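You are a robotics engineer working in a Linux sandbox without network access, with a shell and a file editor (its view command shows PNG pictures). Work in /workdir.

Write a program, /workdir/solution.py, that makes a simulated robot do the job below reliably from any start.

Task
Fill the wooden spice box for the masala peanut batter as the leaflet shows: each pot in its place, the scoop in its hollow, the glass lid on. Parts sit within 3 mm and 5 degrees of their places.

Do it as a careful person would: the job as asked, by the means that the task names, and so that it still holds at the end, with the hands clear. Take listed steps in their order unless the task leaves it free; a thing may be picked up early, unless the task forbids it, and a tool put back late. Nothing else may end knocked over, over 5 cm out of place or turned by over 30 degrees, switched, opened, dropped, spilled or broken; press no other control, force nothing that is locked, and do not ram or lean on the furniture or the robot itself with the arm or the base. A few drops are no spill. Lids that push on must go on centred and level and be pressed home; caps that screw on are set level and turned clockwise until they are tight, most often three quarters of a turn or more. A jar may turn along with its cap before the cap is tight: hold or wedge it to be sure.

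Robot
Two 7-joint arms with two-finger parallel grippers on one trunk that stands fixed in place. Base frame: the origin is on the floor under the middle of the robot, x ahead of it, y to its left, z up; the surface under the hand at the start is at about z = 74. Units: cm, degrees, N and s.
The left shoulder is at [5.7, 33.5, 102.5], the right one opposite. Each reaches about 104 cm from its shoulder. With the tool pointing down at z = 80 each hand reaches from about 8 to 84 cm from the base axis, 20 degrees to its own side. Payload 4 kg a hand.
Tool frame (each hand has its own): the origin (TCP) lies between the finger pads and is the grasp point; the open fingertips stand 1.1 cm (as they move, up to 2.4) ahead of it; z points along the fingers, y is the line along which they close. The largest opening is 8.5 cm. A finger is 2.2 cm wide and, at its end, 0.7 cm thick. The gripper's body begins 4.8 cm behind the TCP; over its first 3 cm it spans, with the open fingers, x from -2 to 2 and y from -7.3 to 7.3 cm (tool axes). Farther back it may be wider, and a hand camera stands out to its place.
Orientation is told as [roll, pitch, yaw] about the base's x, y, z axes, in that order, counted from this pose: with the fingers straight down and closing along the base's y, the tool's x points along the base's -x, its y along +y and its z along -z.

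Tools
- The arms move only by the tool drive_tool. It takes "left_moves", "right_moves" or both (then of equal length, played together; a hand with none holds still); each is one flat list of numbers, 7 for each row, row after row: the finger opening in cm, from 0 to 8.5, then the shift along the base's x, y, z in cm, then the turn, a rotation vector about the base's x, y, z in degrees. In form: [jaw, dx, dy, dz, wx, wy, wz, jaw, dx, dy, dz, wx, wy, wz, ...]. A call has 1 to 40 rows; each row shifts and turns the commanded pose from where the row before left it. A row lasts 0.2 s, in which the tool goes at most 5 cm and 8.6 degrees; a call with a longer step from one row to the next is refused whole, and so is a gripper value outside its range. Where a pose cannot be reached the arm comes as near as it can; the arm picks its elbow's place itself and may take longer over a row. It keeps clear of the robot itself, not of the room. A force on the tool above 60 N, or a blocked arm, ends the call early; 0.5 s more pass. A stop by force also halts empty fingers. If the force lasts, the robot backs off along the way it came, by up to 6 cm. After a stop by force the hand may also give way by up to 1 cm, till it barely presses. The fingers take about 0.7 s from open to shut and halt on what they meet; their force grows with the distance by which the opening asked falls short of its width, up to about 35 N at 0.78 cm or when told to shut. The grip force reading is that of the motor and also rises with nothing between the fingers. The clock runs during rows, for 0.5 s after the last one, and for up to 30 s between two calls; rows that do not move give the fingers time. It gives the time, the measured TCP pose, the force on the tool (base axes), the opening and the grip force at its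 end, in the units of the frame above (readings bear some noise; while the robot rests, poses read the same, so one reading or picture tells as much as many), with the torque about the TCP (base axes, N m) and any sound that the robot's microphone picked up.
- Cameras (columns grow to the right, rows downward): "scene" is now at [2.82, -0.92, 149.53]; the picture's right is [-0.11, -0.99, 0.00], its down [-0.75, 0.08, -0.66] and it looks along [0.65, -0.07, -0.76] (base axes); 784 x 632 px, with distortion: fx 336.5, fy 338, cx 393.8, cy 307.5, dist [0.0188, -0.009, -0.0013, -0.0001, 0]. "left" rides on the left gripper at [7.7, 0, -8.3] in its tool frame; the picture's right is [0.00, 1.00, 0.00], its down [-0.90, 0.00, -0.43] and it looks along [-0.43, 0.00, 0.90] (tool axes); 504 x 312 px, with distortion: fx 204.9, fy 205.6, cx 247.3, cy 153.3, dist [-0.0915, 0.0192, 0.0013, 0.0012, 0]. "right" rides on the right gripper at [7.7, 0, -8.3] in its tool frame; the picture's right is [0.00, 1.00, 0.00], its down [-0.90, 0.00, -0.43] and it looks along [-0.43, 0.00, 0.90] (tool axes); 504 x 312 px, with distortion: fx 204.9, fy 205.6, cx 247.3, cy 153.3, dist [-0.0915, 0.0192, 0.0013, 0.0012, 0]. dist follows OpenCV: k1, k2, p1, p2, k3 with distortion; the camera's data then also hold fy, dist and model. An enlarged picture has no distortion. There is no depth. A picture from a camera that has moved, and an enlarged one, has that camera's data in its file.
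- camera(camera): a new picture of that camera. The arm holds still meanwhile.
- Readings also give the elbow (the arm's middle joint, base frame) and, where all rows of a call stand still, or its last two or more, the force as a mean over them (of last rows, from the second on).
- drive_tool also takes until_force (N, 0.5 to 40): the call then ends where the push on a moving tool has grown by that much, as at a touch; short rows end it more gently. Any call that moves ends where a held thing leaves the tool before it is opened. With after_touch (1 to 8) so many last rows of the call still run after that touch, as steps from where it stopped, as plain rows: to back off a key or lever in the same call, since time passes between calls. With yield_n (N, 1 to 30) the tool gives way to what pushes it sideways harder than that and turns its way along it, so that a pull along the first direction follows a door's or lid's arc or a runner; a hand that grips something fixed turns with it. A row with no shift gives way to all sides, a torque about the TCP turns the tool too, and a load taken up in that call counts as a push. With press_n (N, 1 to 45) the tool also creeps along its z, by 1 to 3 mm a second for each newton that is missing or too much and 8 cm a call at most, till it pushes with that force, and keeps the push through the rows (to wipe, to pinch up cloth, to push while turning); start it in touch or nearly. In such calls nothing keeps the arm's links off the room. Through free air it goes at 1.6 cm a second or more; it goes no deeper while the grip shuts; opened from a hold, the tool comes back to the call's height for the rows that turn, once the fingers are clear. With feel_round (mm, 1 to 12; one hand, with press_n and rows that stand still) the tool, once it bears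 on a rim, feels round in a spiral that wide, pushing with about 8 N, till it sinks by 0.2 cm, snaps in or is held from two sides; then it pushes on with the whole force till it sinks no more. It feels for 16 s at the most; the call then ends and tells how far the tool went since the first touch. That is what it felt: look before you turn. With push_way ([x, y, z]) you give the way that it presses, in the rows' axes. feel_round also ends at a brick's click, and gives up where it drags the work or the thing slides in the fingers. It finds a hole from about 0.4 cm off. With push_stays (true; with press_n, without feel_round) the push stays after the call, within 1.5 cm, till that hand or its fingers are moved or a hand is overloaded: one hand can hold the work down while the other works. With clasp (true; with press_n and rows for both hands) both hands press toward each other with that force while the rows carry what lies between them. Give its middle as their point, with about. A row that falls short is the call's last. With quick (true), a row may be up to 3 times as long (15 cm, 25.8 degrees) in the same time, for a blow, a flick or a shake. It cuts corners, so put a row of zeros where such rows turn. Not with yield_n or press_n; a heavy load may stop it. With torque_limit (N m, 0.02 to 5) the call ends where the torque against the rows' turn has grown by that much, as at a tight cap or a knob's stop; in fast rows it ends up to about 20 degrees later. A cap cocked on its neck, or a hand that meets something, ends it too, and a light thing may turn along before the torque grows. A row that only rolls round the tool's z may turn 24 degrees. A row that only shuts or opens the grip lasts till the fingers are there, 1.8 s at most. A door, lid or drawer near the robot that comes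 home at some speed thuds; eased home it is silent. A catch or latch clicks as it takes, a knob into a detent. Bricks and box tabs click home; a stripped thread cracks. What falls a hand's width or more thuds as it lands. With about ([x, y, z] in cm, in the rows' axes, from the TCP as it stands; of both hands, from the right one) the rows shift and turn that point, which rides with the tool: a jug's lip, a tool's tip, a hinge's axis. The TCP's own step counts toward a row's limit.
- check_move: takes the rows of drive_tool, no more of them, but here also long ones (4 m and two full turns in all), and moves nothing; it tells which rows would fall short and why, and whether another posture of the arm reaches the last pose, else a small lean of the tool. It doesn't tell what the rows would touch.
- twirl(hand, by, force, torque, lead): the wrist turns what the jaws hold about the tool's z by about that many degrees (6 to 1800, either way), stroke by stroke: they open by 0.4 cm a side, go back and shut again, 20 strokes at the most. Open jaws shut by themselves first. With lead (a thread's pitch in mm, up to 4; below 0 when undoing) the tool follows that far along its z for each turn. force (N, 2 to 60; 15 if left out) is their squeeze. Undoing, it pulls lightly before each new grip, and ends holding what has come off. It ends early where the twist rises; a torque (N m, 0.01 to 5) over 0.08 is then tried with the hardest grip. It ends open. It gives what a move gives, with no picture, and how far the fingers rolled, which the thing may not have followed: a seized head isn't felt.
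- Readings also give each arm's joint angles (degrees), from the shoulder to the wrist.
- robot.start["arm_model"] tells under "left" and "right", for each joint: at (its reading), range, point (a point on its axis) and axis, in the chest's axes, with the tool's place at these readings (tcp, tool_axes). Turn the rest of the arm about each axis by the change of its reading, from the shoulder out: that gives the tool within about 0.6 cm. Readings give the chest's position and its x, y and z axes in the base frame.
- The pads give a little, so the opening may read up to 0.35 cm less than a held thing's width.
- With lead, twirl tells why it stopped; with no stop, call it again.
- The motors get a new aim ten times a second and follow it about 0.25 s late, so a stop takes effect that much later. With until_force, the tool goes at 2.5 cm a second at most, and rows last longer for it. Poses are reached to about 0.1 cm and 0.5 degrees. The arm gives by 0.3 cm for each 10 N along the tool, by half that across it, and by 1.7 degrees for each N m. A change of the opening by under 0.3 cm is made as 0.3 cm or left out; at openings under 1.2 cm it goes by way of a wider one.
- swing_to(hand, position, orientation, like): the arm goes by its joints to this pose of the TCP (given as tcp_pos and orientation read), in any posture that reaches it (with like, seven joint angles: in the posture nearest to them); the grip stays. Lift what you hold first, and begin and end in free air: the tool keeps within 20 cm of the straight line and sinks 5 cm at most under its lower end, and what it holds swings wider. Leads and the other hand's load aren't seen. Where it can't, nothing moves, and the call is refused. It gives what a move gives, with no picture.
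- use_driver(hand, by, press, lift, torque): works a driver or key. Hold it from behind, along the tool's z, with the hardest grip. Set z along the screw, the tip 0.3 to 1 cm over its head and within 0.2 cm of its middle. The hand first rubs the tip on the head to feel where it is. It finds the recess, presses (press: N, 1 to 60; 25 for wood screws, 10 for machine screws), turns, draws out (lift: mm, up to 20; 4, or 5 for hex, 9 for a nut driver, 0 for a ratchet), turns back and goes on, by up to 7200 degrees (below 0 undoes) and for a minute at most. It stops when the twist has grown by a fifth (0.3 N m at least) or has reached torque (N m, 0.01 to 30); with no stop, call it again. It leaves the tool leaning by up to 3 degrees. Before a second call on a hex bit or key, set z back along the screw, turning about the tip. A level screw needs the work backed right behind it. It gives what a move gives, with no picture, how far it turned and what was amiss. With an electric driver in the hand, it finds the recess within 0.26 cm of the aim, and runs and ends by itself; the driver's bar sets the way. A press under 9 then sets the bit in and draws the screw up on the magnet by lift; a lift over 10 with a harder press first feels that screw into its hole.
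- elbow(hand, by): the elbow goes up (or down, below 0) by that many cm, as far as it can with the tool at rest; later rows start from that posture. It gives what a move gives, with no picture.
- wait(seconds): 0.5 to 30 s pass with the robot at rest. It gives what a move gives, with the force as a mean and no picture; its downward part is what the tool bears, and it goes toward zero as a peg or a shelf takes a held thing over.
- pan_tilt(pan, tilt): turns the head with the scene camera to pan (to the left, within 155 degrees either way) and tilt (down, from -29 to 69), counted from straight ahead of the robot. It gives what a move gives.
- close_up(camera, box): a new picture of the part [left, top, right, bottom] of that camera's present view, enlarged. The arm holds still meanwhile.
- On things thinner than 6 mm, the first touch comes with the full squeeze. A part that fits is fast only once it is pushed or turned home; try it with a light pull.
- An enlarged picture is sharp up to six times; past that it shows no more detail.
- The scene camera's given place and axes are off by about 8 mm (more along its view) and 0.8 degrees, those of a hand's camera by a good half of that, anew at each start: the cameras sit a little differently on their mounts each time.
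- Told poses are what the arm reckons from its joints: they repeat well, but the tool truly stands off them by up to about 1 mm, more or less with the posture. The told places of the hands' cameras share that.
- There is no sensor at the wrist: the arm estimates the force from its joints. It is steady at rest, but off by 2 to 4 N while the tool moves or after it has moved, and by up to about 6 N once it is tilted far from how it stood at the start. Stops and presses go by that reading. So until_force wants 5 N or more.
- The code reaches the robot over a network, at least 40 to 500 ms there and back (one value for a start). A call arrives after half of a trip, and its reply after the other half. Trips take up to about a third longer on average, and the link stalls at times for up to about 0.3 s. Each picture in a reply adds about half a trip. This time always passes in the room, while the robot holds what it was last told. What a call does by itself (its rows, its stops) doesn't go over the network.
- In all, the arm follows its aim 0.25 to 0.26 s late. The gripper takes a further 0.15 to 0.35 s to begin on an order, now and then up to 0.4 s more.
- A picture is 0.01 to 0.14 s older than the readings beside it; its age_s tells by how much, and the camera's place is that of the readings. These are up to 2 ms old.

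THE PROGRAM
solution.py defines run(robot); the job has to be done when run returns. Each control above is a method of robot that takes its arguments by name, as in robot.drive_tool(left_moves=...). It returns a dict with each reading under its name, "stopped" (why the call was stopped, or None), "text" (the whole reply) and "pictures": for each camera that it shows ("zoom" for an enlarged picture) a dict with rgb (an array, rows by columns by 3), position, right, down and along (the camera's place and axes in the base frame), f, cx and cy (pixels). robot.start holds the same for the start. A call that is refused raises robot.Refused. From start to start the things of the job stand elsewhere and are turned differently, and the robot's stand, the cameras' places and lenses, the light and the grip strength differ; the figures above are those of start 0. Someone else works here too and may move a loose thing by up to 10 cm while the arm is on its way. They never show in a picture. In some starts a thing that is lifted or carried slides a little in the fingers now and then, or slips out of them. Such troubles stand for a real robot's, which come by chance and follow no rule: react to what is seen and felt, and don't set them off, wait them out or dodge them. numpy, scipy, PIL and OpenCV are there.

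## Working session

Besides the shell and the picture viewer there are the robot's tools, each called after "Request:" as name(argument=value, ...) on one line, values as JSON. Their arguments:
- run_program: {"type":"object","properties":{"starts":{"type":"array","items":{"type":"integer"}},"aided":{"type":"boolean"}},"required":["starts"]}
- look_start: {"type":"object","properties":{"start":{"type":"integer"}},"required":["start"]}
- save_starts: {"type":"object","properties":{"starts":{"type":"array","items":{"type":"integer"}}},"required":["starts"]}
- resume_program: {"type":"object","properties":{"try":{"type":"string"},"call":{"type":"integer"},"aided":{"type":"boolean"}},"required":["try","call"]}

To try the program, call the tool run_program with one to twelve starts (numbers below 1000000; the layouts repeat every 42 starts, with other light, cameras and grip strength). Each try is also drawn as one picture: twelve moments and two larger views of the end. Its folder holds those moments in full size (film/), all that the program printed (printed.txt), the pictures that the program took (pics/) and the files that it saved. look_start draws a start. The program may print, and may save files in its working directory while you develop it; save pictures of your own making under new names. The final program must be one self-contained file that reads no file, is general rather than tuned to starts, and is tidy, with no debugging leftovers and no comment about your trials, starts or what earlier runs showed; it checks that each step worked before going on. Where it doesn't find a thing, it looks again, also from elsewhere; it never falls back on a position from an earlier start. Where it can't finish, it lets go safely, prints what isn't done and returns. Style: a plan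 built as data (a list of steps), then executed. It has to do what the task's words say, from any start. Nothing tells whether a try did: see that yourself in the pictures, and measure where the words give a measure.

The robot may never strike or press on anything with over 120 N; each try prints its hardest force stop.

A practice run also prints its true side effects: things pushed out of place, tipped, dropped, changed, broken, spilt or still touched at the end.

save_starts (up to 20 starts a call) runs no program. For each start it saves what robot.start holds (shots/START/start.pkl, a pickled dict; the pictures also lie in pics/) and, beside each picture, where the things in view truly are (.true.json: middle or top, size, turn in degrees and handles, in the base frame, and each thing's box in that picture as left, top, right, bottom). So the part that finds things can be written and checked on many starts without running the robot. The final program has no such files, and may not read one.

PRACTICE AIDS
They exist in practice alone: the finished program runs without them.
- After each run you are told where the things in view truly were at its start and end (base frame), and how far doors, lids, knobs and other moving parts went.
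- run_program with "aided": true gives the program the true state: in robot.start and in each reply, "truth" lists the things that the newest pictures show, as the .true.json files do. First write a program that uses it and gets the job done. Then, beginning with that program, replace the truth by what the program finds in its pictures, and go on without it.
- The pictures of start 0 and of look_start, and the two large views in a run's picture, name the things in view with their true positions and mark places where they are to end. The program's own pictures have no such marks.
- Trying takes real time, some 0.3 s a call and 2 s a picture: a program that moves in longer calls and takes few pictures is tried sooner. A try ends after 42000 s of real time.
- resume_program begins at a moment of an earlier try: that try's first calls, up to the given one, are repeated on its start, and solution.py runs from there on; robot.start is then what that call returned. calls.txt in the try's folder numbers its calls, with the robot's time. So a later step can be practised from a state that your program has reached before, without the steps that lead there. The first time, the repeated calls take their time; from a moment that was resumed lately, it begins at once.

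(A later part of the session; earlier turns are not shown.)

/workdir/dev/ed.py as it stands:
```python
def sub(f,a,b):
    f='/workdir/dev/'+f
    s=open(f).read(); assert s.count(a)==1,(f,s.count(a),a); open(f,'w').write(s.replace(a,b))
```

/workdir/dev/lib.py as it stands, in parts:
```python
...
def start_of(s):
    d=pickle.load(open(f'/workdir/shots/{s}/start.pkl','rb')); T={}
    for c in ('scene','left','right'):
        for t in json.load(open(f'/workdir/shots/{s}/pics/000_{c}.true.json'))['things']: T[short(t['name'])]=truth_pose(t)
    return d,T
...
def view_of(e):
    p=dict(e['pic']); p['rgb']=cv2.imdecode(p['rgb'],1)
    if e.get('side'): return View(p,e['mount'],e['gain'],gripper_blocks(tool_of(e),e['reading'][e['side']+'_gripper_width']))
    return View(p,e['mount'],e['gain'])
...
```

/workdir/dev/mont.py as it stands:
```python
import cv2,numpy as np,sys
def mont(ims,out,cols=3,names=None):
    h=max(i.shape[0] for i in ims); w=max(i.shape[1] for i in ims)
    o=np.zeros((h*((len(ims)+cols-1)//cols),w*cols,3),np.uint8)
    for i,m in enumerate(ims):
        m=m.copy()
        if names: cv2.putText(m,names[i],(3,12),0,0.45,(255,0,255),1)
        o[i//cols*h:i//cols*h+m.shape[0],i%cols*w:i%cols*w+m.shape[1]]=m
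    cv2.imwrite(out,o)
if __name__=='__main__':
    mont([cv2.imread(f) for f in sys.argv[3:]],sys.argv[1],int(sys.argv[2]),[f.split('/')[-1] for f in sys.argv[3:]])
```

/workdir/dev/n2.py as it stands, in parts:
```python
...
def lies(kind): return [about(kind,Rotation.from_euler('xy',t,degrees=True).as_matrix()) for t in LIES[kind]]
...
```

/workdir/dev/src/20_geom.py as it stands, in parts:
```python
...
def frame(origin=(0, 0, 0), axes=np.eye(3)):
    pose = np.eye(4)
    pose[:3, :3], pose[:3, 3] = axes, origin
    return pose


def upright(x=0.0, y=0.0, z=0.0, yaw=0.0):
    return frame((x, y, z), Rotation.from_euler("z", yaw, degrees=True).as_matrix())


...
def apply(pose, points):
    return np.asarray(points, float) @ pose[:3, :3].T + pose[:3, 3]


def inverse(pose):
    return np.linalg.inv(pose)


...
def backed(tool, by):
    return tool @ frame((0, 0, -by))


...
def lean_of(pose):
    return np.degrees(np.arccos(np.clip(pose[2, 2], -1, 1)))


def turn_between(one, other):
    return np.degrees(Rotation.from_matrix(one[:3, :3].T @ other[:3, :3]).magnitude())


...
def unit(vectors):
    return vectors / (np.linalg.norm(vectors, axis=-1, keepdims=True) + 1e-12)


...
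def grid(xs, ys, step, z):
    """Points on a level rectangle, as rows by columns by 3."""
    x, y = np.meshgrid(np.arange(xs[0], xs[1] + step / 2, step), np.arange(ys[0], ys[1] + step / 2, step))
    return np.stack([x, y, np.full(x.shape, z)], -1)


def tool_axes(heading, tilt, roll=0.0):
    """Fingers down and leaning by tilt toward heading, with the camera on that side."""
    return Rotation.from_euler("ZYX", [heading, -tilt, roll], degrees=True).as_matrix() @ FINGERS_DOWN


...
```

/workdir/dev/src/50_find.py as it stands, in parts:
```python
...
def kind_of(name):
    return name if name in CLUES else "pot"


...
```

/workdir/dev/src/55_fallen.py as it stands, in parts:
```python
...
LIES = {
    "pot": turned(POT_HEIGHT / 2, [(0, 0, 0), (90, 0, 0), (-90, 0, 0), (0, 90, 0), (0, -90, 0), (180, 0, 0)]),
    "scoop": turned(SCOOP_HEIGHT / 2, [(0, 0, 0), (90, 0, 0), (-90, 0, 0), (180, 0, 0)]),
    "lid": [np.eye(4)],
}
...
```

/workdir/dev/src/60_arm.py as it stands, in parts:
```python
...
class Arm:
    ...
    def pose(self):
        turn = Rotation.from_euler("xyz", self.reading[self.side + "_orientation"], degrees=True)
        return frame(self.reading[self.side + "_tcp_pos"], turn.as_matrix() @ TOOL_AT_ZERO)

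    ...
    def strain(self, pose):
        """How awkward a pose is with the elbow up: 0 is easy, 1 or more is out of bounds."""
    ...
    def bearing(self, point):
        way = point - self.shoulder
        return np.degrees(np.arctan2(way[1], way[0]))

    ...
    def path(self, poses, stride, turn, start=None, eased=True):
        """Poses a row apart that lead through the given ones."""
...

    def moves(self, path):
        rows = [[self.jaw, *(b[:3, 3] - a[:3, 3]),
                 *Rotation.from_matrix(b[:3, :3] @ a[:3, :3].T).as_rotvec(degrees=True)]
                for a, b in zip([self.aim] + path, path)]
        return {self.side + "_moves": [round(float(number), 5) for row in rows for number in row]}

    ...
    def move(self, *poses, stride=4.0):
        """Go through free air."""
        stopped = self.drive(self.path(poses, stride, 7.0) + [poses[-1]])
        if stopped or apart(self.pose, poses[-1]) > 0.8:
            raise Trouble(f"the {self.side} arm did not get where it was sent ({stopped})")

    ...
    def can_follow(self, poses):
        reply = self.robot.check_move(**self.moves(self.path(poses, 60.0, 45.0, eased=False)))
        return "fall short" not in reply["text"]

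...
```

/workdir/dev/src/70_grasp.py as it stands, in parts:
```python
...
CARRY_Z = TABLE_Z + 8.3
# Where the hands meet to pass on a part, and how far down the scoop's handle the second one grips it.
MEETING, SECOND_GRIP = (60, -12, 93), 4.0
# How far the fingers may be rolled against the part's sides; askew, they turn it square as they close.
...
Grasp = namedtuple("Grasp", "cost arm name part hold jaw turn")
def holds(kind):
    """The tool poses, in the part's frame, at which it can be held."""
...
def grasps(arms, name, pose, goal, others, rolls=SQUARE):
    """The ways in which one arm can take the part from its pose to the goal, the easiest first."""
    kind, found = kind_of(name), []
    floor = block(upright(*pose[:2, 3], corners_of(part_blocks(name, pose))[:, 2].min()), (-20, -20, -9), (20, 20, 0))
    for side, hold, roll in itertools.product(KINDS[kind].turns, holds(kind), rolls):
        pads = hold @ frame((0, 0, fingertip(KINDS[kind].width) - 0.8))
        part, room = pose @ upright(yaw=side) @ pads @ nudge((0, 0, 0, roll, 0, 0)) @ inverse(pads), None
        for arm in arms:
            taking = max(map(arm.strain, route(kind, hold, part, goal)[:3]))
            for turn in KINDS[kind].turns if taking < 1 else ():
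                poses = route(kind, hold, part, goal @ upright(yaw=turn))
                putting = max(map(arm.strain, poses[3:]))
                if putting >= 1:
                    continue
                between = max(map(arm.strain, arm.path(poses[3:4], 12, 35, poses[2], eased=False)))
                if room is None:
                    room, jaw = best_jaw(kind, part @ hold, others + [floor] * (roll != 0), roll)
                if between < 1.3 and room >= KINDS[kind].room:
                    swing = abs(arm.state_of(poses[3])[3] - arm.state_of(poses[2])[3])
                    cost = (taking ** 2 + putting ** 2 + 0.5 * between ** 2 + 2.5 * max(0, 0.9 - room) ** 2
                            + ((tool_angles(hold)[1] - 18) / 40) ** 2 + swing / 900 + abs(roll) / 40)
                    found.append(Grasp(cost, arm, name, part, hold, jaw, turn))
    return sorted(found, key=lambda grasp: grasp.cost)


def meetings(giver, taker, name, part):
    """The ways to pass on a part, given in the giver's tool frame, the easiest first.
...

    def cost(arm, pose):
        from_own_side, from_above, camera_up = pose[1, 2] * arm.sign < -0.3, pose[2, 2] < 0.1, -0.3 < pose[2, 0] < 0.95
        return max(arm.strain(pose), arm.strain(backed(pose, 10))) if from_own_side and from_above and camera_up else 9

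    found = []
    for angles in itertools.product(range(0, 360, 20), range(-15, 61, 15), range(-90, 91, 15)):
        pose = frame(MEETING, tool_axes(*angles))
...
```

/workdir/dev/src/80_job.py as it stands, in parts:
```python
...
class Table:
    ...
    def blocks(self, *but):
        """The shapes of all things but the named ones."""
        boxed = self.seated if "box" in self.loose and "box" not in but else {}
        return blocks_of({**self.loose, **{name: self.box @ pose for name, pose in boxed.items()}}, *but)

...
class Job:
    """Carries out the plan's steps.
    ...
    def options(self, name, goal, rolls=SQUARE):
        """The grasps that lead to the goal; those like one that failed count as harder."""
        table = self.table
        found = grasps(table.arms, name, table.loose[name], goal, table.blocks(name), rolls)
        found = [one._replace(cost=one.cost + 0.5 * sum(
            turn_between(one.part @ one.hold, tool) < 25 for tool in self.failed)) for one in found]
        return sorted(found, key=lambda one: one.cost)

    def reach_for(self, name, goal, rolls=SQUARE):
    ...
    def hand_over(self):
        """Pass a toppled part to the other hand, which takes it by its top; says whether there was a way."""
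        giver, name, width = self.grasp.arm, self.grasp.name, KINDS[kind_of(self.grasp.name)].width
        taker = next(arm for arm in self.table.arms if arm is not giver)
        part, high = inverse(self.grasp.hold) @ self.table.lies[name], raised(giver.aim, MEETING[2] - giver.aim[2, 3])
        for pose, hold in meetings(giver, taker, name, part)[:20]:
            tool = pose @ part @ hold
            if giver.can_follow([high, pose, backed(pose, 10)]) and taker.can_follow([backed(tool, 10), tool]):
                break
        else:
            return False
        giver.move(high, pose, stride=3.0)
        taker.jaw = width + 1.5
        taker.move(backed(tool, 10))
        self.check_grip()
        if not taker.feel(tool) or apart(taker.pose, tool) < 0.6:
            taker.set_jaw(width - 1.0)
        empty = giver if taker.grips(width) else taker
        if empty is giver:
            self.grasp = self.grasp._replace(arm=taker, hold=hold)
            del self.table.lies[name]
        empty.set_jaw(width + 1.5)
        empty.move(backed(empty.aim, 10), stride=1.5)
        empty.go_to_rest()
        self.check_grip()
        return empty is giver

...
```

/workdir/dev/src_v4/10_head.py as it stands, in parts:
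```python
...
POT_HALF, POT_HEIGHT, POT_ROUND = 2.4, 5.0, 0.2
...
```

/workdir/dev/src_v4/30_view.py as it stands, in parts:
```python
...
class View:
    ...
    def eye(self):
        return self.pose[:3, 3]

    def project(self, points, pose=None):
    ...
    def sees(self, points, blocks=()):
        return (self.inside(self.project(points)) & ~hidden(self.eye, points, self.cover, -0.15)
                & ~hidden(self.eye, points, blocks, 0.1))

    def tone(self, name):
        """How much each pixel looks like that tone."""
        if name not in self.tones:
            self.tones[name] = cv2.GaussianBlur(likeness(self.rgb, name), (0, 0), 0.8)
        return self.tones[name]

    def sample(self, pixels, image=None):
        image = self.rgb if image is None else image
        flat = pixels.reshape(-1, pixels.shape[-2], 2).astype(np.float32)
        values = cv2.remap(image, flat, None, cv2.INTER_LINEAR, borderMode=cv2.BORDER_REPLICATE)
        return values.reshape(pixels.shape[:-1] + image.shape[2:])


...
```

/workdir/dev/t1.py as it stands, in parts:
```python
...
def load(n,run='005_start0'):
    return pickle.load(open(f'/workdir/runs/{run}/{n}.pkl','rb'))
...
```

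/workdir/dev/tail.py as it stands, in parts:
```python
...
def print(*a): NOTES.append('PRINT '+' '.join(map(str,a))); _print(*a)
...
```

```bash
cd /workdir && ls runs | tail -8; grep -n "hand_over" runs/019_start56/notes.txt | cut -c1-260 | head -40; echo; grep -n "hand_over\|check " runs/019_start49/notes.txt | cut -c1-300 | head -40
```

```text
016_start53
016_start56
017_start56
018_start56
019_start49
019_start56
019_start57
019_start63
295:224 drive r 16 move<hand_over<_hand_over 337.0 [60.0, -12.03, 93.02] [-45.0, -15.2, 160.1] E [-43.81, 132.12] w 5.02 40.5 F [1.3, 0.4, -1.3]  
296:225 drive l 17 move<hand_over<_hand_over 341.0 [62.05, 0.56, 98.66] [50.5, 30.8, 144.4] E [38.19, 125.7] w 6.34 0.1 F [0.4, 1.2, 0.0]  
297:226 drive l 23 feel<hand_over<_hand_over 346.1 [60.18, -7.7, 93.38] [50.9, 31.0, 144.6] E [34.0, 123.31] w 6.34 0.1 F [0.3, 2.0, -0.3]  
298:227 drive l 3 set_jaw<hand_over<_hand_over 347.7 [60.16, -7.69, 93.41] [51.0, 31.1, 144.5] E [34.09, 123.3] w 4.85 35.8 F [0.1, 1.1, 0.7]  
299:228 drive r 3 set_jaw<hand_over<_hand_over 349.3 [59.99, -12.03, 93.04] [-45.0, -14.7, 160.1] E [-43.9, 132.2] w 6.27 0.1 F [-0.4, 0.1, -0.6]  
300:229 drive r 10 move<hand_over<_hand_over 351.8 [59.27, -19.3, 99.89] [-44.9, -15.0, 159.9] E [-45.79, 135.1] w 6.27 0.0 F [-0.9, 0.7, -1.3]  
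301:230 swing r 0 go_to_rest<hand_over<_hand_over 354.3 [41.97, -53.99, 104.07] [0.0, 5.2, 155.1] E [-38.0, 143.69] w 6.27 0.0 F [0.6, 0.9, 1.3]  
409:309 drive r 38 move<hand_over<_hand_over 479.5 [59.91, -12.05, 93.06] [15.1, -15.0, 60.1] E [-27.6, 133.31] w 4.79 35.8 F [0.5, -0.1, -0.5]  
410:310 drive l 17 move<hand_over<_hand_over 483.5 [62.61, -0.85, 98.34] [52.1, -2.5, 170.1] E [34.2, 127.28] w 6.34 0.1 F [0.8, 1.4, 0.0]  
411:311 drive l 23 feel<hand_over<_hand_over 488.6 [61.06, -8.4, 92.13] [52.1, -2.4, 170.1] E [30.21, 124.58] w 6.34 0.1 F [1.5, 1.8, 1.0]  
412:312 drive l 3 set_jaw<hand_over<_hand_over 490.4 [61.0, -8.4, 92.24] [52.2, -2.4, 170.1] E [30.21, 124.58] w 4.79 36.2 F [0.3, 0.9, 2.0]  
413:313 drive r 3 set_jaw<hand_over<_hand_over 492.0 [59.9, -12.02, 93.02] [15.2, -14.9, 60.1] E [-27.6, 133.21] w 6.27 0.1 F [1.0, -0.3, -0.2]  
414:314 drive r 10 move<hand_over<_hand_over 494.6 [60.88, -15.51, 102.41] [15.2, -14.9, 60.1] E [-29.4, 134.62] w 6.27 0.1 F [1.6, 1.3, 0.1]  
415:315 swing r 0 go_to_rest<hand_over<_hand_over 501.7 [42.01, -54.02, 104.06] [0.1, 5.1, 154.8] E [-38.01, 143.59] w 6.27 0.1 F [1.4, 1.7, 0.9]  
596:442 drive r 21 move<hand_over<_hand_over 693.5 [59.96, -11.98, 92.99] [-89.9, 14.9, -179.8] E [-56.91, 112.01] w 4.85 38.8 F [-0.4, -1.6, -2.0]  
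597:443 drive l 37 move<hand_over<_hand_over 701.5 [56.33, 9.87, 95.44] [-71.0, -12.0, 29.7] E [62.92, 115.69] w 6.27 0.0 F [0.8, 1.1, -1.2] stopped in row 31 (left hand): the arm was blocked; the commanded pose ['the left upper arm leant on something, up to 5
757:563 drive r 25 move<hand_over<_hand_over 909.3 [59.96, -12.02, 92.86] [90.0, -14.8, 0.1] E [-57.71, 83.01] w 4.95 39.3 F [0.8, -1.2, -0.7]  ['hardest press of base, trunk or arm so far: 57 N', 'stops so far: 1']
758:564 drive l 17 move<hand_over<_hand_over 913.2 [62.98, 3.23, 93.75] [87.2, 14.9, 169.6] E [44.1, 113.8] w 6.27 0.1 F [-0.3, 2.5, 0.3]  ['hardest press of base, trunk or arm so far: 57 N', 'stops so far: 1']
759:565 drive l 23 feel<hand_over<_hand_over 918.4 [61.31, -6.72, 93.31] [87.2, 14.9, 169.7] E [38.79, 113.51] w 6.27 0.0 F [0.9, 2.7, 1.0]  ['hardest press of base, trunk or arm so far: 57 N', 'stops so far: 1']
760:566 drive l 3 set_jaw<hand_over<_hand_over 920.0 [61.37, -6.59, 93.25] [87.1, 14.9, 169.6] E [38.92, 113.49] w 4.88 38.6 F [0.9, 4.1, 0.6]  ['hardest press of base, trunk or arm so far: 57 N', 'stops so far: 1']
761:567 drive r 3 set_jaw<hand_over<_hand_over 922.0 [59.96, -12.11, 93.08] [90.5, -15.0, 0.0] E [-57.7, 82.89] w 6.34 0.1 F [-0.6, 0.9, -0.5]  ['hardest press of base, trunk or arm so far: 57 N', 'stops so far: 1']
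762:568 drive r 10 move<hand_over<_hand_over 924.5 [59.89, -21.99, 92.87] [89.9, -15.0, 0.2] E [-59.9, 82.19] w 6.34 0.1 F [-0.8, 1.9, -0.6]  ['hardest press of base, trunk or arm so far: 57 N', 'stops so far: 1']
763:569 drive r 30 go_to_rest<hand_over<_hand_over 932.4 [58.45, -22.33, 96.88] [-0.1, 10.0, -168.1] E [-11.28, 133.18] w 6.34 0.1 F [0.2, 0.7, 0.8]  ['hardest press of base, trunk or arm so far: 57 N', 'stops so far: 1']
764:570 swing r 0 go_to_rest<hand_over<_hand_over 936.8 [41.98, -54.01, 103.98] [-0.2, 5.0, 155.1] E [-37.99, 143.61] w 6.34 0.1 F [1.6, 0.8, 0.1]  ['hardest press of base, trunk or arm so far: 57 N', 'stops so far: 1']
870:650 drive r 18 move<hand_over<_hand_over 1059.4 [59.93, -12.03, 92.99] [-14.6, 45.0, -119.8] E [-51.49, 128.0] w 4.79 37.3 F [-0.8, -1.0, -0.3]  ['hardest press of base, trunk or arm so far: 57 N', 'stops so far: 1']
871:651 drive l 17 move<hand_over<_hand_over 1063.4 [61.15, -0.04, 98.67] [52.9, 1.5, 176.7] E [36.11, 131.39] w 6.34 0.0 F [0.3, 1.1, -0.4]  ['hardest press of base, trunk or arm so far: 57 N', 'stops so far: 1']
872:652 drive l 23 feel<hand_over<_hand_over 1068.6 [60.89, -8.06, 92.69] [52.9, 1.5, 176.7] E [31.71, 127.69] w 6.27 0.2 F [0.8, 0.3, -0.5]  ['hardest press of base, trunk or arm so far: 57 N', 'stops so far: 1']
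873:653 drive l 3 set_jaw<hand_over<_hand_over 1070.3 [60.88, -8.04, 92.72] [52.7, 1.5, 176.6] E [31.6, 127.79] w 4.85 36.7 F [-0.1, 1.2, -0.3]  ['hardest press of base, trunk or arm so far: 57 N', 'stops so far: 1']
874:654 drive r 3 set_jaw<hand_over<_hand_over 1071.9 [59.95, -12.02, 92.97] [-14.8, 45.1, -119.8] E [-51.59, 127.89] w 6.27 0.1 F [-0.3, -0.2, -0.3]  ['hardest press of base, trunk or arm so far: 57 N', 'stops so far: 1']
875:655 drive r 10 move<hand_over<_hand_over 1074.5 [58.83, -19.22, 99.86] [-14.8, 45.1, -119.8] E [-54.69, 130.8] w 6.27 0.0 F [-0.3, 1.7, -1.8]  ['hardest press of base, trunk or arm so far: 57 N', 'stops so far: 1']
876:656 swing r 0 go_to_rest<hand_over<_hand_over 1078.3 [41.95, -53.97, 104.01] [-0.2, 5.0, 155.2] E [-38.29, 143.59] w 6.27 0.0 F [1.3, 0.4, -0.1]  ['hardest press of base, trunk or arm so far: 57 N', 'stops so far: 1']
1055:784 drive r 26 move<hand_over<_hand_over 1284.0 [59.96, -11.98, 93.05] [90.0, -15.2, -0.2] E [-57.8, 83.08] w 4.79 37.7 F [-1.1, -0.9, -1.2]  ['hardest press of base, trunk or arm so far: 57 N', 'stops so far: 1']
1056:785 drive l 17 move<hand_over<_hand_over 1288.0 [63.05, 3.22, 93.72] [87.3, 14.6, 169.7] E [42.8, 114.42] w 6.27 0.0 F [-0.1, 1.7, 0.3]  ['hardest press of base, trunk or arm so far: 57 N', 'stops so far: 1']
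1057:786 drive l 23 feel<hand_over<_hand_over 1293.1 [61.48, -6.72, 93.27] [87.3, 14.6, 169.8] E [37.5, 114.29] w 6.27 0.1 F [0.3, 2.5, 0.6]  ['hardest press of base, trunk or arm so far: 57 N', 'stops so far: 1']
1058:787 drive l 3 set_jaw<hand_over<_hand_over 1294.7 [61.48, -6.7, 93.29] [87.3, 15.1, 169.8] E [37.59, 114.31] w 4.79 35.8 F [0.2, 2.7, 1.7]  ['hardest press of base, trunk or arm so far: 57 N', 'stops so far: 1']
1059:788 drive r 3 set_jaw<hand_over<_hand_over 1296.3 [59.96, -11.99, 93.02] [89.9, -15.2, -0.2] E [-57.8, 83.22] w 6.27 0.1 F [-0.6, 0.6, -0.2]  ['hardest press of base, trunk or arm so far: 57 N', 'stops so far: 1']
1060:789 drive r 10 move<hand_over<_hand_over 1298.8 [59.96, -21.95, 92.98] [89.9, -15.2, -0.2] E [-60.09, 82.42] w 6.27 0.0 F [0.4, 1.1, -0.7]  ['hardest press of base, trunk or arm so far: 57 N', 'stops so far: 1']
1061:790 drive r 30 go_to_rest<hand_over<_hand_over 1306.7 [58.51, -22.26, 97.04] [0.3, 10.1, -168.0] E [-11.2, 133.21] w 6.27 0.0 F [-0.6, 0.3, 1.0]  ['hardest press of base, trunk or arm so far: 57 N', 'stops so far: 1']
1062:791 swing r 0 go_to_rest<hand_over<_hand_over 1311.1 [42.0, -53.99, 104.03] [0.0, 4.8, 154.8] E [-37.99, 143.6] w 6.27 0.1 F [0.8, 1.5, 0.1]  ['hardest press of base, trunk or arm so far: 57 N', 'stops so far: 1']

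210:119 drive r 40 move<hand_over<_hand_over 227.7 [60.0, -12.02, 92.97] [90.2, -15.0, 0.0] E [-62.29, 99.22] w 4.8 22.9 F [2.9, 2.1, -1.3]  
211:120 drive l 17 move<hand_over<_hand_over 231.8 [63.41, 3.37, 93.82] [87.6, 14.7, 169.7] E [44.1, 113.31] w 6.31 0.1 F [-0.5, 0.2, 3.2]  
212:121 drive l 23 feel<hand_over<_hand_over 237.0 [61.77, -6.58, 93.32] [87.6, 14.7, 169.7] E [38.81, 113.02] w 6.31 0.0 F [-0.4, 1.5, 3.3]  
213:122 drive l 3 set_jaw<hand_over<_hand_over 238.8 [61.76, -6.53, 93.39] [87.7, 14.7, 169.7] E [38.89, 113.0] w 4.8 22.1 F [-0.9, 2.0, 5.6]  
214:123 drive r 3 set_jaw<hand_over<_hand_over 240.4 [60.01, -12.01, 92.97] [90.0, -14.9, -0.1] E [-62.27, 99.41] w 6.31 0.1 F [4.3, 2.3, -0.6]  
215:124 drive r 10 move<hand_over<_hand_over 243.0 [60.01, -22.05, 92.95] [90.0, -14.9, -0.1] E [-63.7, 107.8] w 6.31 0.0 F [3.7, 1.8, -0.3]  
216:125 drive r 30 go_to_rest<hand_over<_hand_over 250.0 [58.6, -22.23, 96.99] [0.0, 10.2, -168.2] E [-50.58, 123.21] w 6.31 0.0 F [2.2, -0.2, -0.2]  
217:126 swing r 0 go_to_rest<hand_over<_hand_over 254.9 [41.99, -54.01, 104.05] [0.1, 5.1, 154.8] E [-38.11, 143.6] w 6.31 0.0 F [-0.7, 1.6, -1.6]  
327:206 drive r 32 move<hand_over<_hand_over 382.0 [59.98, -12.02, 92.91] [75.3, -15.2, -0.3] E [-53.2, 121.7] w 5.0 24.4 F [2.4, 0.1, -2.3]  
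328:207 drive l 24 move<hand_over<_hand_over 387.4 [58.72, -3.52, 103.57] [-20.8, 22.8, 61.2] E [33.09, 135.4] w 6.31 0.1 F [-1.3, 1.5, 1.5]  
329:208 drive l 23 feel<hand_over<_hand_over 392.6 [60.09, -8.33, 94.96] [-20.8, 22.7, 61.3] E [29.31, 131.51] w 6.31 0.1 F [-2.1, 0.0, 2.7]  
330:209 drive l 3 set_jaw<hand_over<_hand_over 394.2 [60.05, -8.3, 94.98] [-20.8, 22.7, 61.2] E [29.39, 131.52] w 4.84 22.5 F [-2.5, 0.8, 2.9]  
331:210 drive r 3 set_jaw<hand_over<_hand_over 395.8 [59.99, -12.05, 92.93] [75.3, -15.2, -0.3] E [-53.18, 121.79] w 6.31 0.1 F [3.5, 1.3, -0.3]  
332:211 drive r 10 move<hand_over<_hand_over 398.4 [59.25, -21.68, 95.46] [75.3, -15.2, -0.3] E [-56.78, 123.4] w 6.31 0.1 F [3.8, 2.2, -1.2]  
333:212 swing r 0 go_to_rest<hand_over<_hand_over 406.2 [42.03, -54.0, 104.07] [0.0, 5.1, 155.2] E [-38.19, 143.61] w 6.31 0.0 F [0.9, -1.4, 0.5]  
459:292 check left hand would fall short: row 6 (row 6: joint 3, 7 at its end (1 is at the shoulder); short by 5.6 cm and 1.0 degrees; another posture of the arm reaches the last pose)
460:295 drive l 23 move<hand_over<_hand_over 543.6 [60.02, -11.89, 93.05] [90.0, 14.9, 159.9] E [32.41, 85.11] w 4.8 22.2 F [0.9, 0.0, 1.7]  
461:296 drive r 34 move<hand_over<_hand_over 550.3 [50.26, -37.31, 97.36] [53.7, -6.9, -84.6] E [-45.41, 142.38] w 6.31 0.0 F [2.5, 0.0, 2.5]  ['right hand out of reach, approached as far as the arm can: row 21 (row 21: joint 4 at its end (1 is at the shoulder); short by 0.8 cm and 6.0 degrees)']
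509:328 check left hand would fall short: row 6 (row 6: joint 3, 7 at its end (1 is at the shoulder); short by 5.6 cm and 1.0 degrees; another posture of the arm reaches the last pose)
510:331 drive l 23 move<hand_over<_hand_over 618.9 [67.14, 1.83, 92.96] [31.7, 18.4, 123.2] E [25.21, 111.69] w 4.8 21.6 F [-0.5, -0.3, -0.7]  ['left hand out of reach, approached as far as the arm can: row 11 (row 11: joint 4 at its end (1 is at the shoulder); short by 0.4 cm and 2.0 degrees)']
557:362 check left hand would fall short: row 6 (row 6: joint 3, 7 at its end (1 is at the shoulder); short by 5.6 cm and 1.0 degrees; another posture of the arm reaches the last pose)
558:365 drive l 23 move<hand_over<_hand_over 678.1 [59.99, -12.03, 93.05] [90.2, 14.9, 160.3] E [32.51, 84.9] w 4.8 22.0 F [0.5, 0.3, 2.5]  
559:366 drive r 34 move<hand_over<_hand_over 684.5 [50.2, -37.36, 97.4] [53.9, -7.0, -84.6] E [-45.59, 142.42] w 6.31 0.0 F [2.2, 0.7, 1.5]  ['right hand out of reach, approached as far as the arm can: row 21 (row 21: joint 4 at its end (1 is at the shoulder); short by 0.8 cm and 6.0 degrees)']
607:398 check left hand would fall short: row 6 (row 6: joint 3, 7 at its end (1 is at the shoulder); short by 5.6 cm and 1.0 degrees; another posture of the arm reaches the last pose)
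608:401 drive l 23 move<hand_over<_hand_over 753.8 [66.76, 1.47, 92.93] [33.2, 18.2, 123.9] E [25.09, 111.39] w 4.8 21.9 F [-0.4, -0.1, 0.6]  ['left hand out of reach, approached as far as the arm can: row 12 (row 12: joint 4 at its end (1 is at the shoulder); short by 1.4 cm and 6.0 degrees)']
969:659 drive l 20 move<hand_over<_hand_over 1150.3 [59.96, -11.91, 92.91] [30.3, 60.1, 120.4] E [42.7, 111.6] w 4.8 22.3 F [0.8, -0.6, 2.3]  
970:660 drive r 14 move<hand_over<_hand_over 1153.7 [58.19, -26.0, 94.25] [-73.3, -10.3, 168.7] E [-54.9, 126.42] w 6.31 0.0 F [1.8, -0.8, -0.6]  
971:661 drive r 23 feel<hand_over<_hand_over 1158.9 [59.58, -16.57, 91.53] [-73.2, -10.3, 168.7] E [-51.51, 124.9] w 6.31 0.1 F [2.8, 0.3, -0.7]  
972:662 drive r 3 set_jaw<hand_over<_hand_over 1160.7 [59.58, -16.6, 91.54] [-73.3, -10.3, 168.7] E [-51.51, 124.9] w 4.8 22.0 F [2.8, 0.3, 0.0]  
973:663 drive l 3 set_jaw<hand_over<_hand_over 1162.3 [59.99, -11.91, 92.94] [30.2, 60.0, 120.4] E [42.6, 111.7] w 6.31 0.1 F [-0.4, 0.6, 3.3]  
974:664 drive l 10 move<hand_over<_hand_over 1164.9 [60.54, -3.02, 97.26] [30.1, 60.0, 120.3] E [49.5, 113.91] w 6.31 0.1 F [-1.8, 0.0, 2.5]  
975:665 swing l 0 go_to_rest<hand_over<_hand_over 1169.1 [35.98, 45.98, 104.03] [-0.1, 5.1, -155.0] E [33.49, 144.61] w 6.31 0.2 F [-0.3, 0.4, 0.6]  
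```

```bash
cd /workdir/dev && cat lib.py | head -40; cat g4.py | head -40; ls; ls ../shots | head -50 | tr '\n' ' '
```

```text
import glob,sys,pickle,json,cv2,numpy as np
sys.path.insert(0,'/workdir/dev')
from mont import mont
for f in sorted(glob.glob('/workdir/dev/src/[1-8]*.py')): exec(compile(open(f).read(),f,'exec'))
def truth_pose(t):
    n=t['name']; yaw=t['yaw']+(90 if ('box' in n or 'lid' in n) else 0)
    return upright(t['centre'][0],t['centre'][1],t['foot_top_z'][0],yaw)
def short(n):
    return n.split()[0] if n.endswith('pot') else (n.replace(' ','_') if 'tray' in n else n.split()[-1])
def start_of(s):
    d=pickle.load(open(f'/workdir/shots/{s}/start.pkl','rb')); T={}
    for c in ('scene','left','right'):
        for t in json.load(open(f'/workdir/shots/{s}/pics/000_{c}.true.json'))['things']: T[short(t['name'])]=truth_pose(t)
    return d,T
def draw_blocks(img,view,blocks,col=(0,255,0),k=1):
    for pose,half in blocks:
        P=apply(pose,CORNERS*half)
        for i,j in itertools.combinations(range(8),2):
            if np.abs(CORNERS[i]-CORNERS[j]).sum()==2:
                uv=(view.project(np.linspace(P[i],P[j],6))+.5)*k-.5
                cv2.polylines(img,[(uv*16).round().astype(np.int32)],False,col,1,cv2.LINE_AA,4)
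def log_of(run):
    L=pickle.load(open(f'/workdir/runs/{run}/log.pkl','rb'))
    for e in L: e.setdefault('mount',None); e['mount']=np.eye(4) if e['mount'] is None else e['mount']
    G={}
    for e in L:
        if e['cam'] not in G and e['cam']!='zoom':
            p=dict(e['pic']); p['rgb']=cv2.imdecode(p['rgb'],1); G[e['cam']]=white_balance(p)
        e['gain']=G[e.get('side') or ('scene' if e['cam']=='zoom' else e['cam'])]
    return L
def tool_of(e):
    r=e['reading']; h=e['side']
    return frame(r[h+'_tcp_pos'],Rotation.from_euler('xyz',r[h+'_orientation'],degrees=True).as_matrix()@np.diag([-1.,1,-1]))
def view_of(e):
    p=dict(e['pic']); p['rgb']=cv2.imdecode(p['rgb'],1)
    if e.get('side'): return View(p,e['mount'],e['gain'],gripper_blocks(tool_of(e),e['reading'][e['side']+'_gripper_width']))
    return View(p,e['mount'],e['gain'])
def bgr(v): return np.clip(v.rgb,0,255).astype(np.uint8)[...,::-1].copy()
def truths(e): return {k:truth_pose(t) for k,t in e['truth'].items()}

from lib import *
import lib,time
class R:
    Refused=Exception
    def __init__(s,st): s.start=st
print([Head(R(start_of(s)[0])).table_end() for s in range(30)])
for run,name,loose,seated,lies in pickle.load(open('S.pkl','rb')):
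    d,_=start_of(int(run.split('start')[1])%42); J=Job(R(d)); T=J.table; T.loose,T.seated,T.lies=loose,seated,lies
    true=loose[name]@lies.get(name,np.eye(4)); t=time.time(); T.note(name,true); print(run,name,six(true),'lean',lean_of(T.loose[name]),name in T.lies,time.time()-t)
    step=[s for s in PLAN if s.name==name][0]
    print('  hind',J.hindrance(step).name)
    for rolls in (SQUARE,ASKEW):
        g=J.options(name,upright(60,10,LOOSE_Z),rolls); print('  ',len(g),g and (round(g[0].cost,2),g[0].jaw,tool_angles(g[0].part@g[0].hold)),time.time()-t)
C.pkl
D.pkl
F.pkl
F.txt
H.pkl
R0.pkl
R1.pkl
S.pkl
a1.py
base.py
build.sh
c1.py
c2.py
c3.py
chaos.py
d1.py
d2.py
e1.py
e2.py
e3.py
e4.py
ed.py
f1.py
f2.py
f3.py
f4.py
f5.py
f6.py
f7.py
g1.out
g1.py
g2.py
g3.py
g4.py
h1.py
k1.py
k10.py
k2.py
k3.py
k4.py
k5.py
k6.py
k7.py
k8.py
k9.py
lib.py
m1.py
m2.py
m3.py
meas.py
mont.py
n0.out
n1.out
n1.py
n2.py
n3.py
o0
o1
old_aided_solution.py
only_sweep.py
proto.py
s1.py
s2.py
s3.py
src
src_v1
src_v2
src_v3
src_v4
t1.py
t2.py
t3.py
tail.py
v1.py
v2.py
v3.py
v4.py
v5.py
v6.py
v7.py
v8.py
w1.py
w2.py
0 1 10 11 12 13 14 15 16 17 18 19 2 20 21 22 23 24 25 26 27 28 29 3 4 5 6 7 8 9 
```

```bash
cd /workdir/dev && cp -r src src_v5 && cat > e5.py <<'EOF'
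from ed import sub
sub('src/60_arm.py','''    def moves(self, path):''','''    def staged(self, pose):
        """Poses that lead there by going to the place before turning, which keeps the elbow in."""
        return [frame(pose[:3, 3], tool_axes(self.bearing(pose[:3, 3]), 15)), pose]

    def strain_along(self, poses):
        return max(map(self.strain, self.path(poses[1:], 12, 25, poses[0], eased=False)))

    def moves(self, path):''')
sub('src/70_grasp.py','''between = max(map(arm.strain, arm.path(poses[3:4], 12, 35, poses[2], eased=False)))''','''between = arm.strain_along(poses[2:4])''')
sub('src/70_grasp.py','''    def cost(arm, pose):
        from_own_side, from_above, camera_up = pose[1, 2] * arm.sign < -0.3, pose[2, 2] < 0.1, -0.3 < pose[2, 0] < 0.95
        return max(arm.strain(pose), arm.strain(backed(pose, 10))) if from_own_side and from_above and camera_up else 9
''','''    def cost(arm, pose):
        from_own_side, from_above, camera_up = pose[1, 2] * arm.sign < -0.3, pose[2, 2] < 0.1, -0.3 < pose[2, 0] < 0.95
        if from_own_side and from_above and camera_up and arm.strain(pose) < 0.8:
            return arm.strain_along(arm.staged(backed(pose, APPROACH)) + [pose])
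        return 9.0
''')
sub('src/70_grasp.py','''# Where the hands meet to pass on a part, and how far down the scoop's handle the second one grips it.
MEETING, SECOND_GRIP = (60, -12, 93), 4.0''','''# Where the hands meet to pass on a part, from how far the second one comes in, and where it grips the scoop.
MEETING, APPROACH, SECOND_GRIP = (60, -12, 93), 11.0, 4.0''')
sub('src/80_job.py','''            tool = pose @ part @ hold
            if giver.can_follow([high, pose, backed(pose, 10)]) and taker.can_follow([backed(tool, 10), tool]):
                break
        else:
            return False
        giver.move(high, pose, stride=3.0)
        taker.jaw = width + 1.5
        taker.move(backed(tool, 10))
''','''            tool = pose @ part @ hold
            giving, taking = [high, *giver.staged(pose)], taker.staged(backed(tool, APPROACH))
            if giver.can_follow([*giving, backed(pose, APPROACH)]) and taker.can_follow([*taking, tool]):
                break
        else:
            return False
        giver.move(*giving, stride=3.0)
        taker.jaw = width + 1.5
        taker.move(*taking)
''')
sub('src/80_job.py','''empty.move(backed(empty.aim, 10), stride=1.5)''','''empty.move(backed(empty.aim, APPROACH), stride=1.5)''')
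EOF
python e5.py; cat > g5.py <<'EOF'
from lib import *
import time
class R:
    Refused=Exception
    def __init__(s,st): s.start=st
for s in (14,7):
  d,_=start_of(s); J=Job(R(d)); T=J.table; print('wall',T.arms[0].wall)
  for name in ('red','scoop'):
    kind=kind_of(name)
    for li,lie in enumerate(LIES[kind][1:]):
        for gi in (0,1):
            out=[]
            for hold in list(holds(kind))[::3]:
                t=time.time(); m=meetings(T.arms[gi],T.arms[1-gi],name,inverse(hold)@lie); out.append(len(m))
            print(name,li,gi,out,round(time.time()-t,1))
EOF
python g5.py
```

```text
wall 67.5
red 0 0 [110, 127, 145, 159] 0.3
red 0 1 [0, 0, 0, 0] 0.2
red 1 0 [0, 0, 0, 0] 0.2
red 1 1 [147, 170, 175, 183] 0.4
red 2 0 [235, 246, 256, 199] 0.6
red 2 1 [189, 197, 222, 163] 0.5
red 3 0 [6, 4, 0, 0] 0.2
red 3 1 [3, 3, 0, 0] 0.2
red 4 0 [32, 10, 2, 0] 0.3
red 4 1 [30, 9, 1, 0] 0.3
scoop 0 0 [38, 83, 111, 1, 0, 0] 0.1
scoop 0 1 [5, 7, 6, 139, 71, 20] 0.2
scoop 1 0 [31, 28, 24, 122, 69, 20] 0.2
scoop 1 1 [38, 80, 108, 0, 0, 0] 0.2
scoop 2 0 [31, 10, 2, 26, 7, 0] 0.2
scoop 2 1 [29, 9, 1, 22, 5, 0] 0.2
wall 77.0
red 0 0 [115, 131, 149, 159] 0.3
red 0 1 [0, 0, 0, 0] 0.2
red 1 0 [0, 0, 0, 0] 0.2
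red 1 1 [146, 172, 176, 183] 0.4
red 2 0 [236, 246, 257, 201] 0.5
red 2 1 [189, 197, 221, 163] 0.5
red 3 0 [6, 4, 0, 0] 0.2
red 3 1 [3, 3, 0, 0] 0.2
red 4 0 [35, 10, 2, 0] 0.3
red 4 1 [30, 9, 1, 0] 0.3
scoop 0 0 [38, 83, 111, 1, 0, 0] 0.2
scoop 0 1 [5, 7, 6, 141, 71, 20] 0.2
scoop 1 0 [31, 28, 24, 122, 69, 20] 0.2
scoop 1 1 [38, 80, 107, 0, 0, 0] 0.2
scoop 2 0 [34, 10, 2, 28, 7, 0] 0.2
scoop 2 1 [29, 9, 1, 22, 5, 0] 0.3
```

```bash
cd /workdir/dev && cat > e5.py <<'EOF'
from ed import sub
sub('src/80_job.py','''        """The grasps that lead to the goal; those like one that failed count as harder."""
        table = self.table
        found = grasps(table.arms, name, table.loose[name], goal, table.blocks(name), rolls)
        found = [one._replace(cost=one.cost + 0.5 * sum(
            turn_between(one.part @ one.hold, tool) < 25 for tool in self.failed)) for one in found]
        return sorted(found, key=lambda one: one.cost)
''','''        """The grasps that lead to the goal, the best first."""
        table = self.table
        found = grasps(table.arms, name, table.loose[name], goal, table.blocks(name), rolls)
        return sorted((one._replace(cost=one.cost + self.drawback(one)) for one in found), key=lambda one: one.cost)

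    def drawback(self, grasp):
        """A grasp is worse if it is like one that failed or turns a toppled part's top from the other hand."""
        tool, cost = grasp.part @ grasp.hold, 0.0
        if grasp.name in self.table.lies:
            top = (inverse(tool) @ self.table.loose[grasp.name] @ self.table.lies[grasp.name])[:3, 2]
            cost = 3 * max(0, -top[0] - grasp.arm.sign * top[1])
        return cost + 0.5 * sum(turn_between(tool, other) < 25 for other in self.failed)
''')
EOF
python e5.py; cat > g5.py <<'EOF'
from lib import *
import time
class R:
    Refused=Exception
    def __init__(s,st): s.start=st
for s in (14,):
  d,_=start_of(s); J=Job(R(d)); T=J.table; print('wall',T.arms[0].wall)
  for name in ('red','scoop'):
    kind=kind_of(name)
    for li,lie in enumerate(LIES[kind][1:]):
        T.loose[name]=np.eye(4); T.lies[name]=lie
        for gi in (0,1):
            out=[]
            for hold in list(holds(kind))[::3]:
                m=meetings(T.arms[gi],T.arms[1-gi],name,inverse(hold)@lie); out.append((len(m),round(J.drawback(Grasp(0,T.arms[gi],name,np.eye(4),hold,1,0)),1)))
            print(name,li,gi,[(a,float(b)) for a,b in out])
EOF
python g5.py; grep -n "orange" ../runs/019_start*/notes.txt | grep PRINT | cut -c1-220 | head -30
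```

```text
wall 67.5
red 0 0 [(110, 0.0), (127, 0.0), (145, 0.0), (159, 0.0)]
red 0 1 [(0, 3.0), (0, 3.0), (0, 3.0), (0, 3.0)]
red 1 0 [(0, 3.0), (0, 3.0), (0, 3.0), (0, 3.0)]
red 1 1 [(147, 0.0), (170, 0.0), (175, 0.0), (183, 0.0)]
red 2 0 [(235, 0.0), (246, 0.0), (256, 0.0), (199, 0.0)]
red 2 1 [(189, 0.0), (197, 0.0), (222, 0.0), (163, 0.0)]
red 3 0 [(6, 3.0), (4, 2.9), (0, 2.6), (0, 2.1)]
red 3 1 [(3, 3.0), (3, 2.9), (0, 2.6), (0, 2.1)]
red 4 0 [(32, 0.0), (10, 0.8), (2, 1.5), (0, 2.1)]
red 4 1 [(30, 0.0), (9, 0.8), (1, 1.5), (0, 2.1)]
scoop 0 0 [(38, 0.0), (83, 0.0), (111, 0.0), (1, 3.0), (0, 3.0), (0, 3.0)]
scoop 0 1 [(5, 3.0), (7, 3.0), (6, 3.0), (139, 0.0), (71, 0.0), (20, 0.0)]
scoop 1 0 [(31, 3.0), (28, 3.0), (24, 3.0), (122, 0.0), (69, 0.0), (20, 0.0)]
scoop 1 1 [(38, 0.0), (80, 0.0), (108, 0.0), (0, 3.0), (0, 3.0), (0, 3.0)]
scoop 2 0 [(31, 0.0), (10, 0.8), (2, 1.5), (26, 0.3), (7, 1.0), (0, 1.7)]
scoop 2 1 [(29, 0.0), (9, 0.8), (1, 1.5), (22, 0.3), (5, 1.0), (0, 1.7)]
../runs/019_start49/notes.txt:938:PRINT orange: CHAOS row 7
../runs/019_start56/notes.txt:1018:PRINT orange: CHAOS row 11
../runs/019_start57/notes.txt:774:PRINT orange: CHAOS row 8
../runs/019_start63/notes.txt:1113:PRINT orange: CHAOS row 13
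```

```bash
cd /workdir/dev && cat e3.py e4.py d2.py v6.py; wc -l F.txt; sed -n 120,126p F.txt
```

```text
from lib import *
import lib,time
D=pickle.load(open('F.pkl','rb'))
_s=sighting; SEEN=[]
def sighting(*a,**k):
    r=_s(*a,**k); SEEN.append((k.get('freedom'),r)); return r
lib.sighting=sighting
R={}
for k,d in enumerate(D):
    es=d['es']; name=d['name']; e=es[0]
    if name not in e['loose'] or name not in POTS or d['run']=='019_start56' or k%2!=int(sys.argv[1]) or d['t']['centre'][2]<70: continue
    parts={**e['loose'],**{n:e['loose']['box']@p for n,p in e['seated'].items()}}
    blocks=blocks_of(parts,name)
    first=view_of(e); views=[view_of(x) for x in es[1:]]
    rough=locate_roughly(first,name,e['loose'][name],blocks); SEEN.clear()
    if rough is None: continue
    p=locate_fallen(views,name,rough,first.eye,blocks)
    R[k]=[(r.pose,r.merit) for f,r in SEEN[-6:]]
pickle.dump(R,open(f'R{sys.argv[1]}.pkl','wb'))
from lib import *
D=pickle.load(open('F.pkl','rb')); R={**pickle.load(open('R0.pkl','rb')),**pickle.load(open('R1.pkl','rb'))}
def opening(view,name,pose):
    facing=unit(view.eye-apply(pose,(0,0,POT_HEIGHT)))@pose[:3,2]
    if facing<.5: return 0.
    steps=[]
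    for side in (0,90,180,270):
        band=apply(pose@upright(yaw=side),grid((1.2,2.1),(-1.3,1.3),.05,POT_HEIGHT-.3))
        light=np.log(view.sample(view.project(band)).mean(0)+20)
        steps.append(np.linalg.norm(light[4:]-light[:-4],axis=1).max())
    return np.sort(steps)[1]
for k in sorted(R):
    d=D[k]; name=d['name']; views=[view_of(x) for x in d['es'][1:]]; tilt=d['t']['tilt']
    leans=np.array([lean_of(p) for p,m in R[k]])
    O=np.array([[opening(v,name,p) for v in views] for p,m in R[k]])
    old=np.array([m+.2*sum(top_signs(v,name,p) for v in views) for p,m in R[k]]); b=old.argmax()
    rest=np.delete(O,b,0)
    print(k,name,tilt,round(leans[b]),'' if abs(leans[b]-tilt)<12 else 'WRONG','margin %.2f'%(old[b]-np.sort(old)[-2]),'own',O[b],'others max',rest.max(0), 'label %.1f'%sum(label_signs(v,name,R[k][b][0]) for v in views))
from lib import *
import os
D=[]
for run in sorted(r for r in os.listdir('/workdir/runs') if r[:3]>=sys.argv[1] and os.path.exists(f'/workdir/runs/{r}/log.pkl')):
    L=log_of(run); i=0
    while i<len(L):
        e=L[i]
        if e['tag'].startswith('examine') and e['cam']!='zoom' and len(L)>i+4 and all(x['tag'].startswith('examine') and x['cam']=='zoom' for x in L[i+1:i+5]) and e['truth']:
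            t=L[i+4]['truth'].get(e['name']); key=(run,e['name'],tuple(t['centre']))
            if not any(d['key']==key for d in D): D.append(dict(key=key,run=run,i=i,name=e['name'],es=L[i:i+5],t=t))
            i+=5
        else: i+=1
pickle.dump(D,open('F.pkl','wb')); print(len(D)); print(D[0]['t'])
for k,d in enumerate(D): print(k,d['run'][-2:],d['i'],d['name'],d['t']['centre'],d['t']['yaw'],d['t']['tilt'])
from lib import *
D=pickle.load(open('F.pkl','rb')); rows=[]
for k in map(int,sys.argv[1:]):
    d=D[k]; row=[]
    for e in d['es'][1:]:
        v=view_of(e); c=v.project(np.array(d['t']['centre'])); s=v.scale(np.array(d['t']['centre']))*(5 if d['name'] in POTS else 8 if d['name']=='scoop' else 20)
        M=np.array([[s/90,0,c[0]-s],[0,s/90,c[1]-s]]); im=cv2.warpAffine(bgr(v),M,(180,180),flags=cv2.WARP_INVERSE_MAP|cv2.INTER_CUBIC); row.append(im)
    cv2.putText(row[0],f"{k} {d['t']['tilt']}",(3,14),0,.5,(0,255,255),1); rows.append(np.hstack(row))
if len(rows)%2: rows.append(rows[0]*0)
cv2.imwrite('/tmp/v.png',np.vstack([np.hstack(rows[i:i+2]) for i in range(0,len(rows),2)]))
129 F.txt
117 63 175 black [61.8, 33.8, 76.5] 5.0 0
118 63 194 black [72.8, -15.7, 79.7] 2.0 0
119 63 210 pink [68.3, -16.6, 78.1] -87.0 53
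120 63 222 pink [66.0, 3.4, 77.3] -180.0 0
121 63 236 purple [68.5, -16.6, 77.1] 3.0 0
122 63 245 purple [54.2, -14.7, 76.5] 0.0 0
123 63 259 orange [66.8, -24.4, 79.6] -3.0 90
```

```bash
cd /workdir/dev && cat > e6.py <<'EOF'
from lib import *
D=pickle.load(open('F.pkl','rb')); R={**pickle.load(open('R0.pkl','rb')),**pickle.load(open('R1.pkl','rb'))}
k=123; d=D[k]; name=d['name']; views=[view_of(x) for x in d['es'][1:]]
for pose,m in R[k]:
    print('lean',round(lean_of(pose)),np.round(pose[:3,2],1),round(m,2))
    for view in views:
        o=[]
        for side in (0,90,180,270):
            wall = pose @ upright(yaw=side)
            band = apply(wall, grid((3.5, 4.3), (-1.3, 1.3), 0.1, POT_HALF)[..., ::-1])
            facing, pixels = unit(view.eye - band.mean((0, 1))) @ wall[:3, 0], view.project(band)
            if facing>.3:
                light = np.log(view.sample(pixels).mean(2) + 20)
                o.append((side,round(float(facing),2),bool(view.sees(band[::13, 4]).all()),round(float(view.sample(pixels, view.tone(name)).mean()),2),round(float(np.abs(light[2:] - light[:-2]).mean()),3),view.sample(pixels).mean((0,1)).astype(int).tolist()))
        print('   ',o)
EOF
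python e6.py; python v6.py 123 119
```

```text
lean 1 [0. 0. 1.] 1.26
    []
    [(90, 0.39, True, 1.0, 0.01, [114, 49, 13])]
    []
    [(270, 0.44, True, 0.09, 0.026, [130, 84, 51])]
lean 91 [-0.1 -1.  -0. ] 1.52
    [(90, 0.96, True, 0.0, 0.137, [187, 155, 136])]
    [(90, 0.79, True, 0.06, 0.171, [195, 161, 132])]
    [(90, 0.91, True, 0.03, 0.171, [204, 166, 136])]
    [(90, 0.88, True, 0.03, 0.17, [209, 173, 146])]
lean 89 [0.1 1.  0. ] 1.52
    [(270, 0.97, True, 0.95, 0.021, [179, 97, 36])]
    [(270, 0.85, True, 0.13, 0.016, [198, 137, 88])]
    [(270, 0.91, False, 0.96, 0.004, [207, 123, 51])]
    [(270, 0.82, True, 0.99, 0.005, [212, 122, 46])]
lean 88 [ 1.  -0.1  0. ] 1.15
    [(180, 0.98, True, 0.13, 0.052, [190, 152, 117])]
    [(90, 0.37, True, 1.0, 0.024, [97, 43, 11]), (180, 0.82, True, 0.33, 0.036, [198, 132, 77])]
    [(180, 0.9, False, 0.72, 0.034, [206, 133, 69])]
    [(180, 0.84, True, 0.87, 0.036, [211, 133, 62]), (270, 0.41, True, 0.03, 0.046, [109, 70, 44])]
lean 91 [-1.  0. -0.] 1.15
    [(0, 0.94, True, 0.64, 0.04, [172, 100, 56])]
    [(0, 0.83, True, 0.05, 0.03, [198, 148, 103]), (90, 0.4, True, 1.0, 0.023, [99, 42, 6])]
    [(0, 0.95, True, 0.27, 0.023, [207, 142, 87])]
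    [(0, 0.84, True, 0.92, 0.023, [211, 117, 50]), (270, 0.39, True, 0.07, 0.048, [121, 78, 48])]
lean 179 [-0. -0. -1.] 1.26
    []
    [(270, 0.35, True, 0.98, 0.014, [73, 32, 5])]
    []
    [(90, 0.39, True, 0.04, 0.028, [163, 106, 80])]
```

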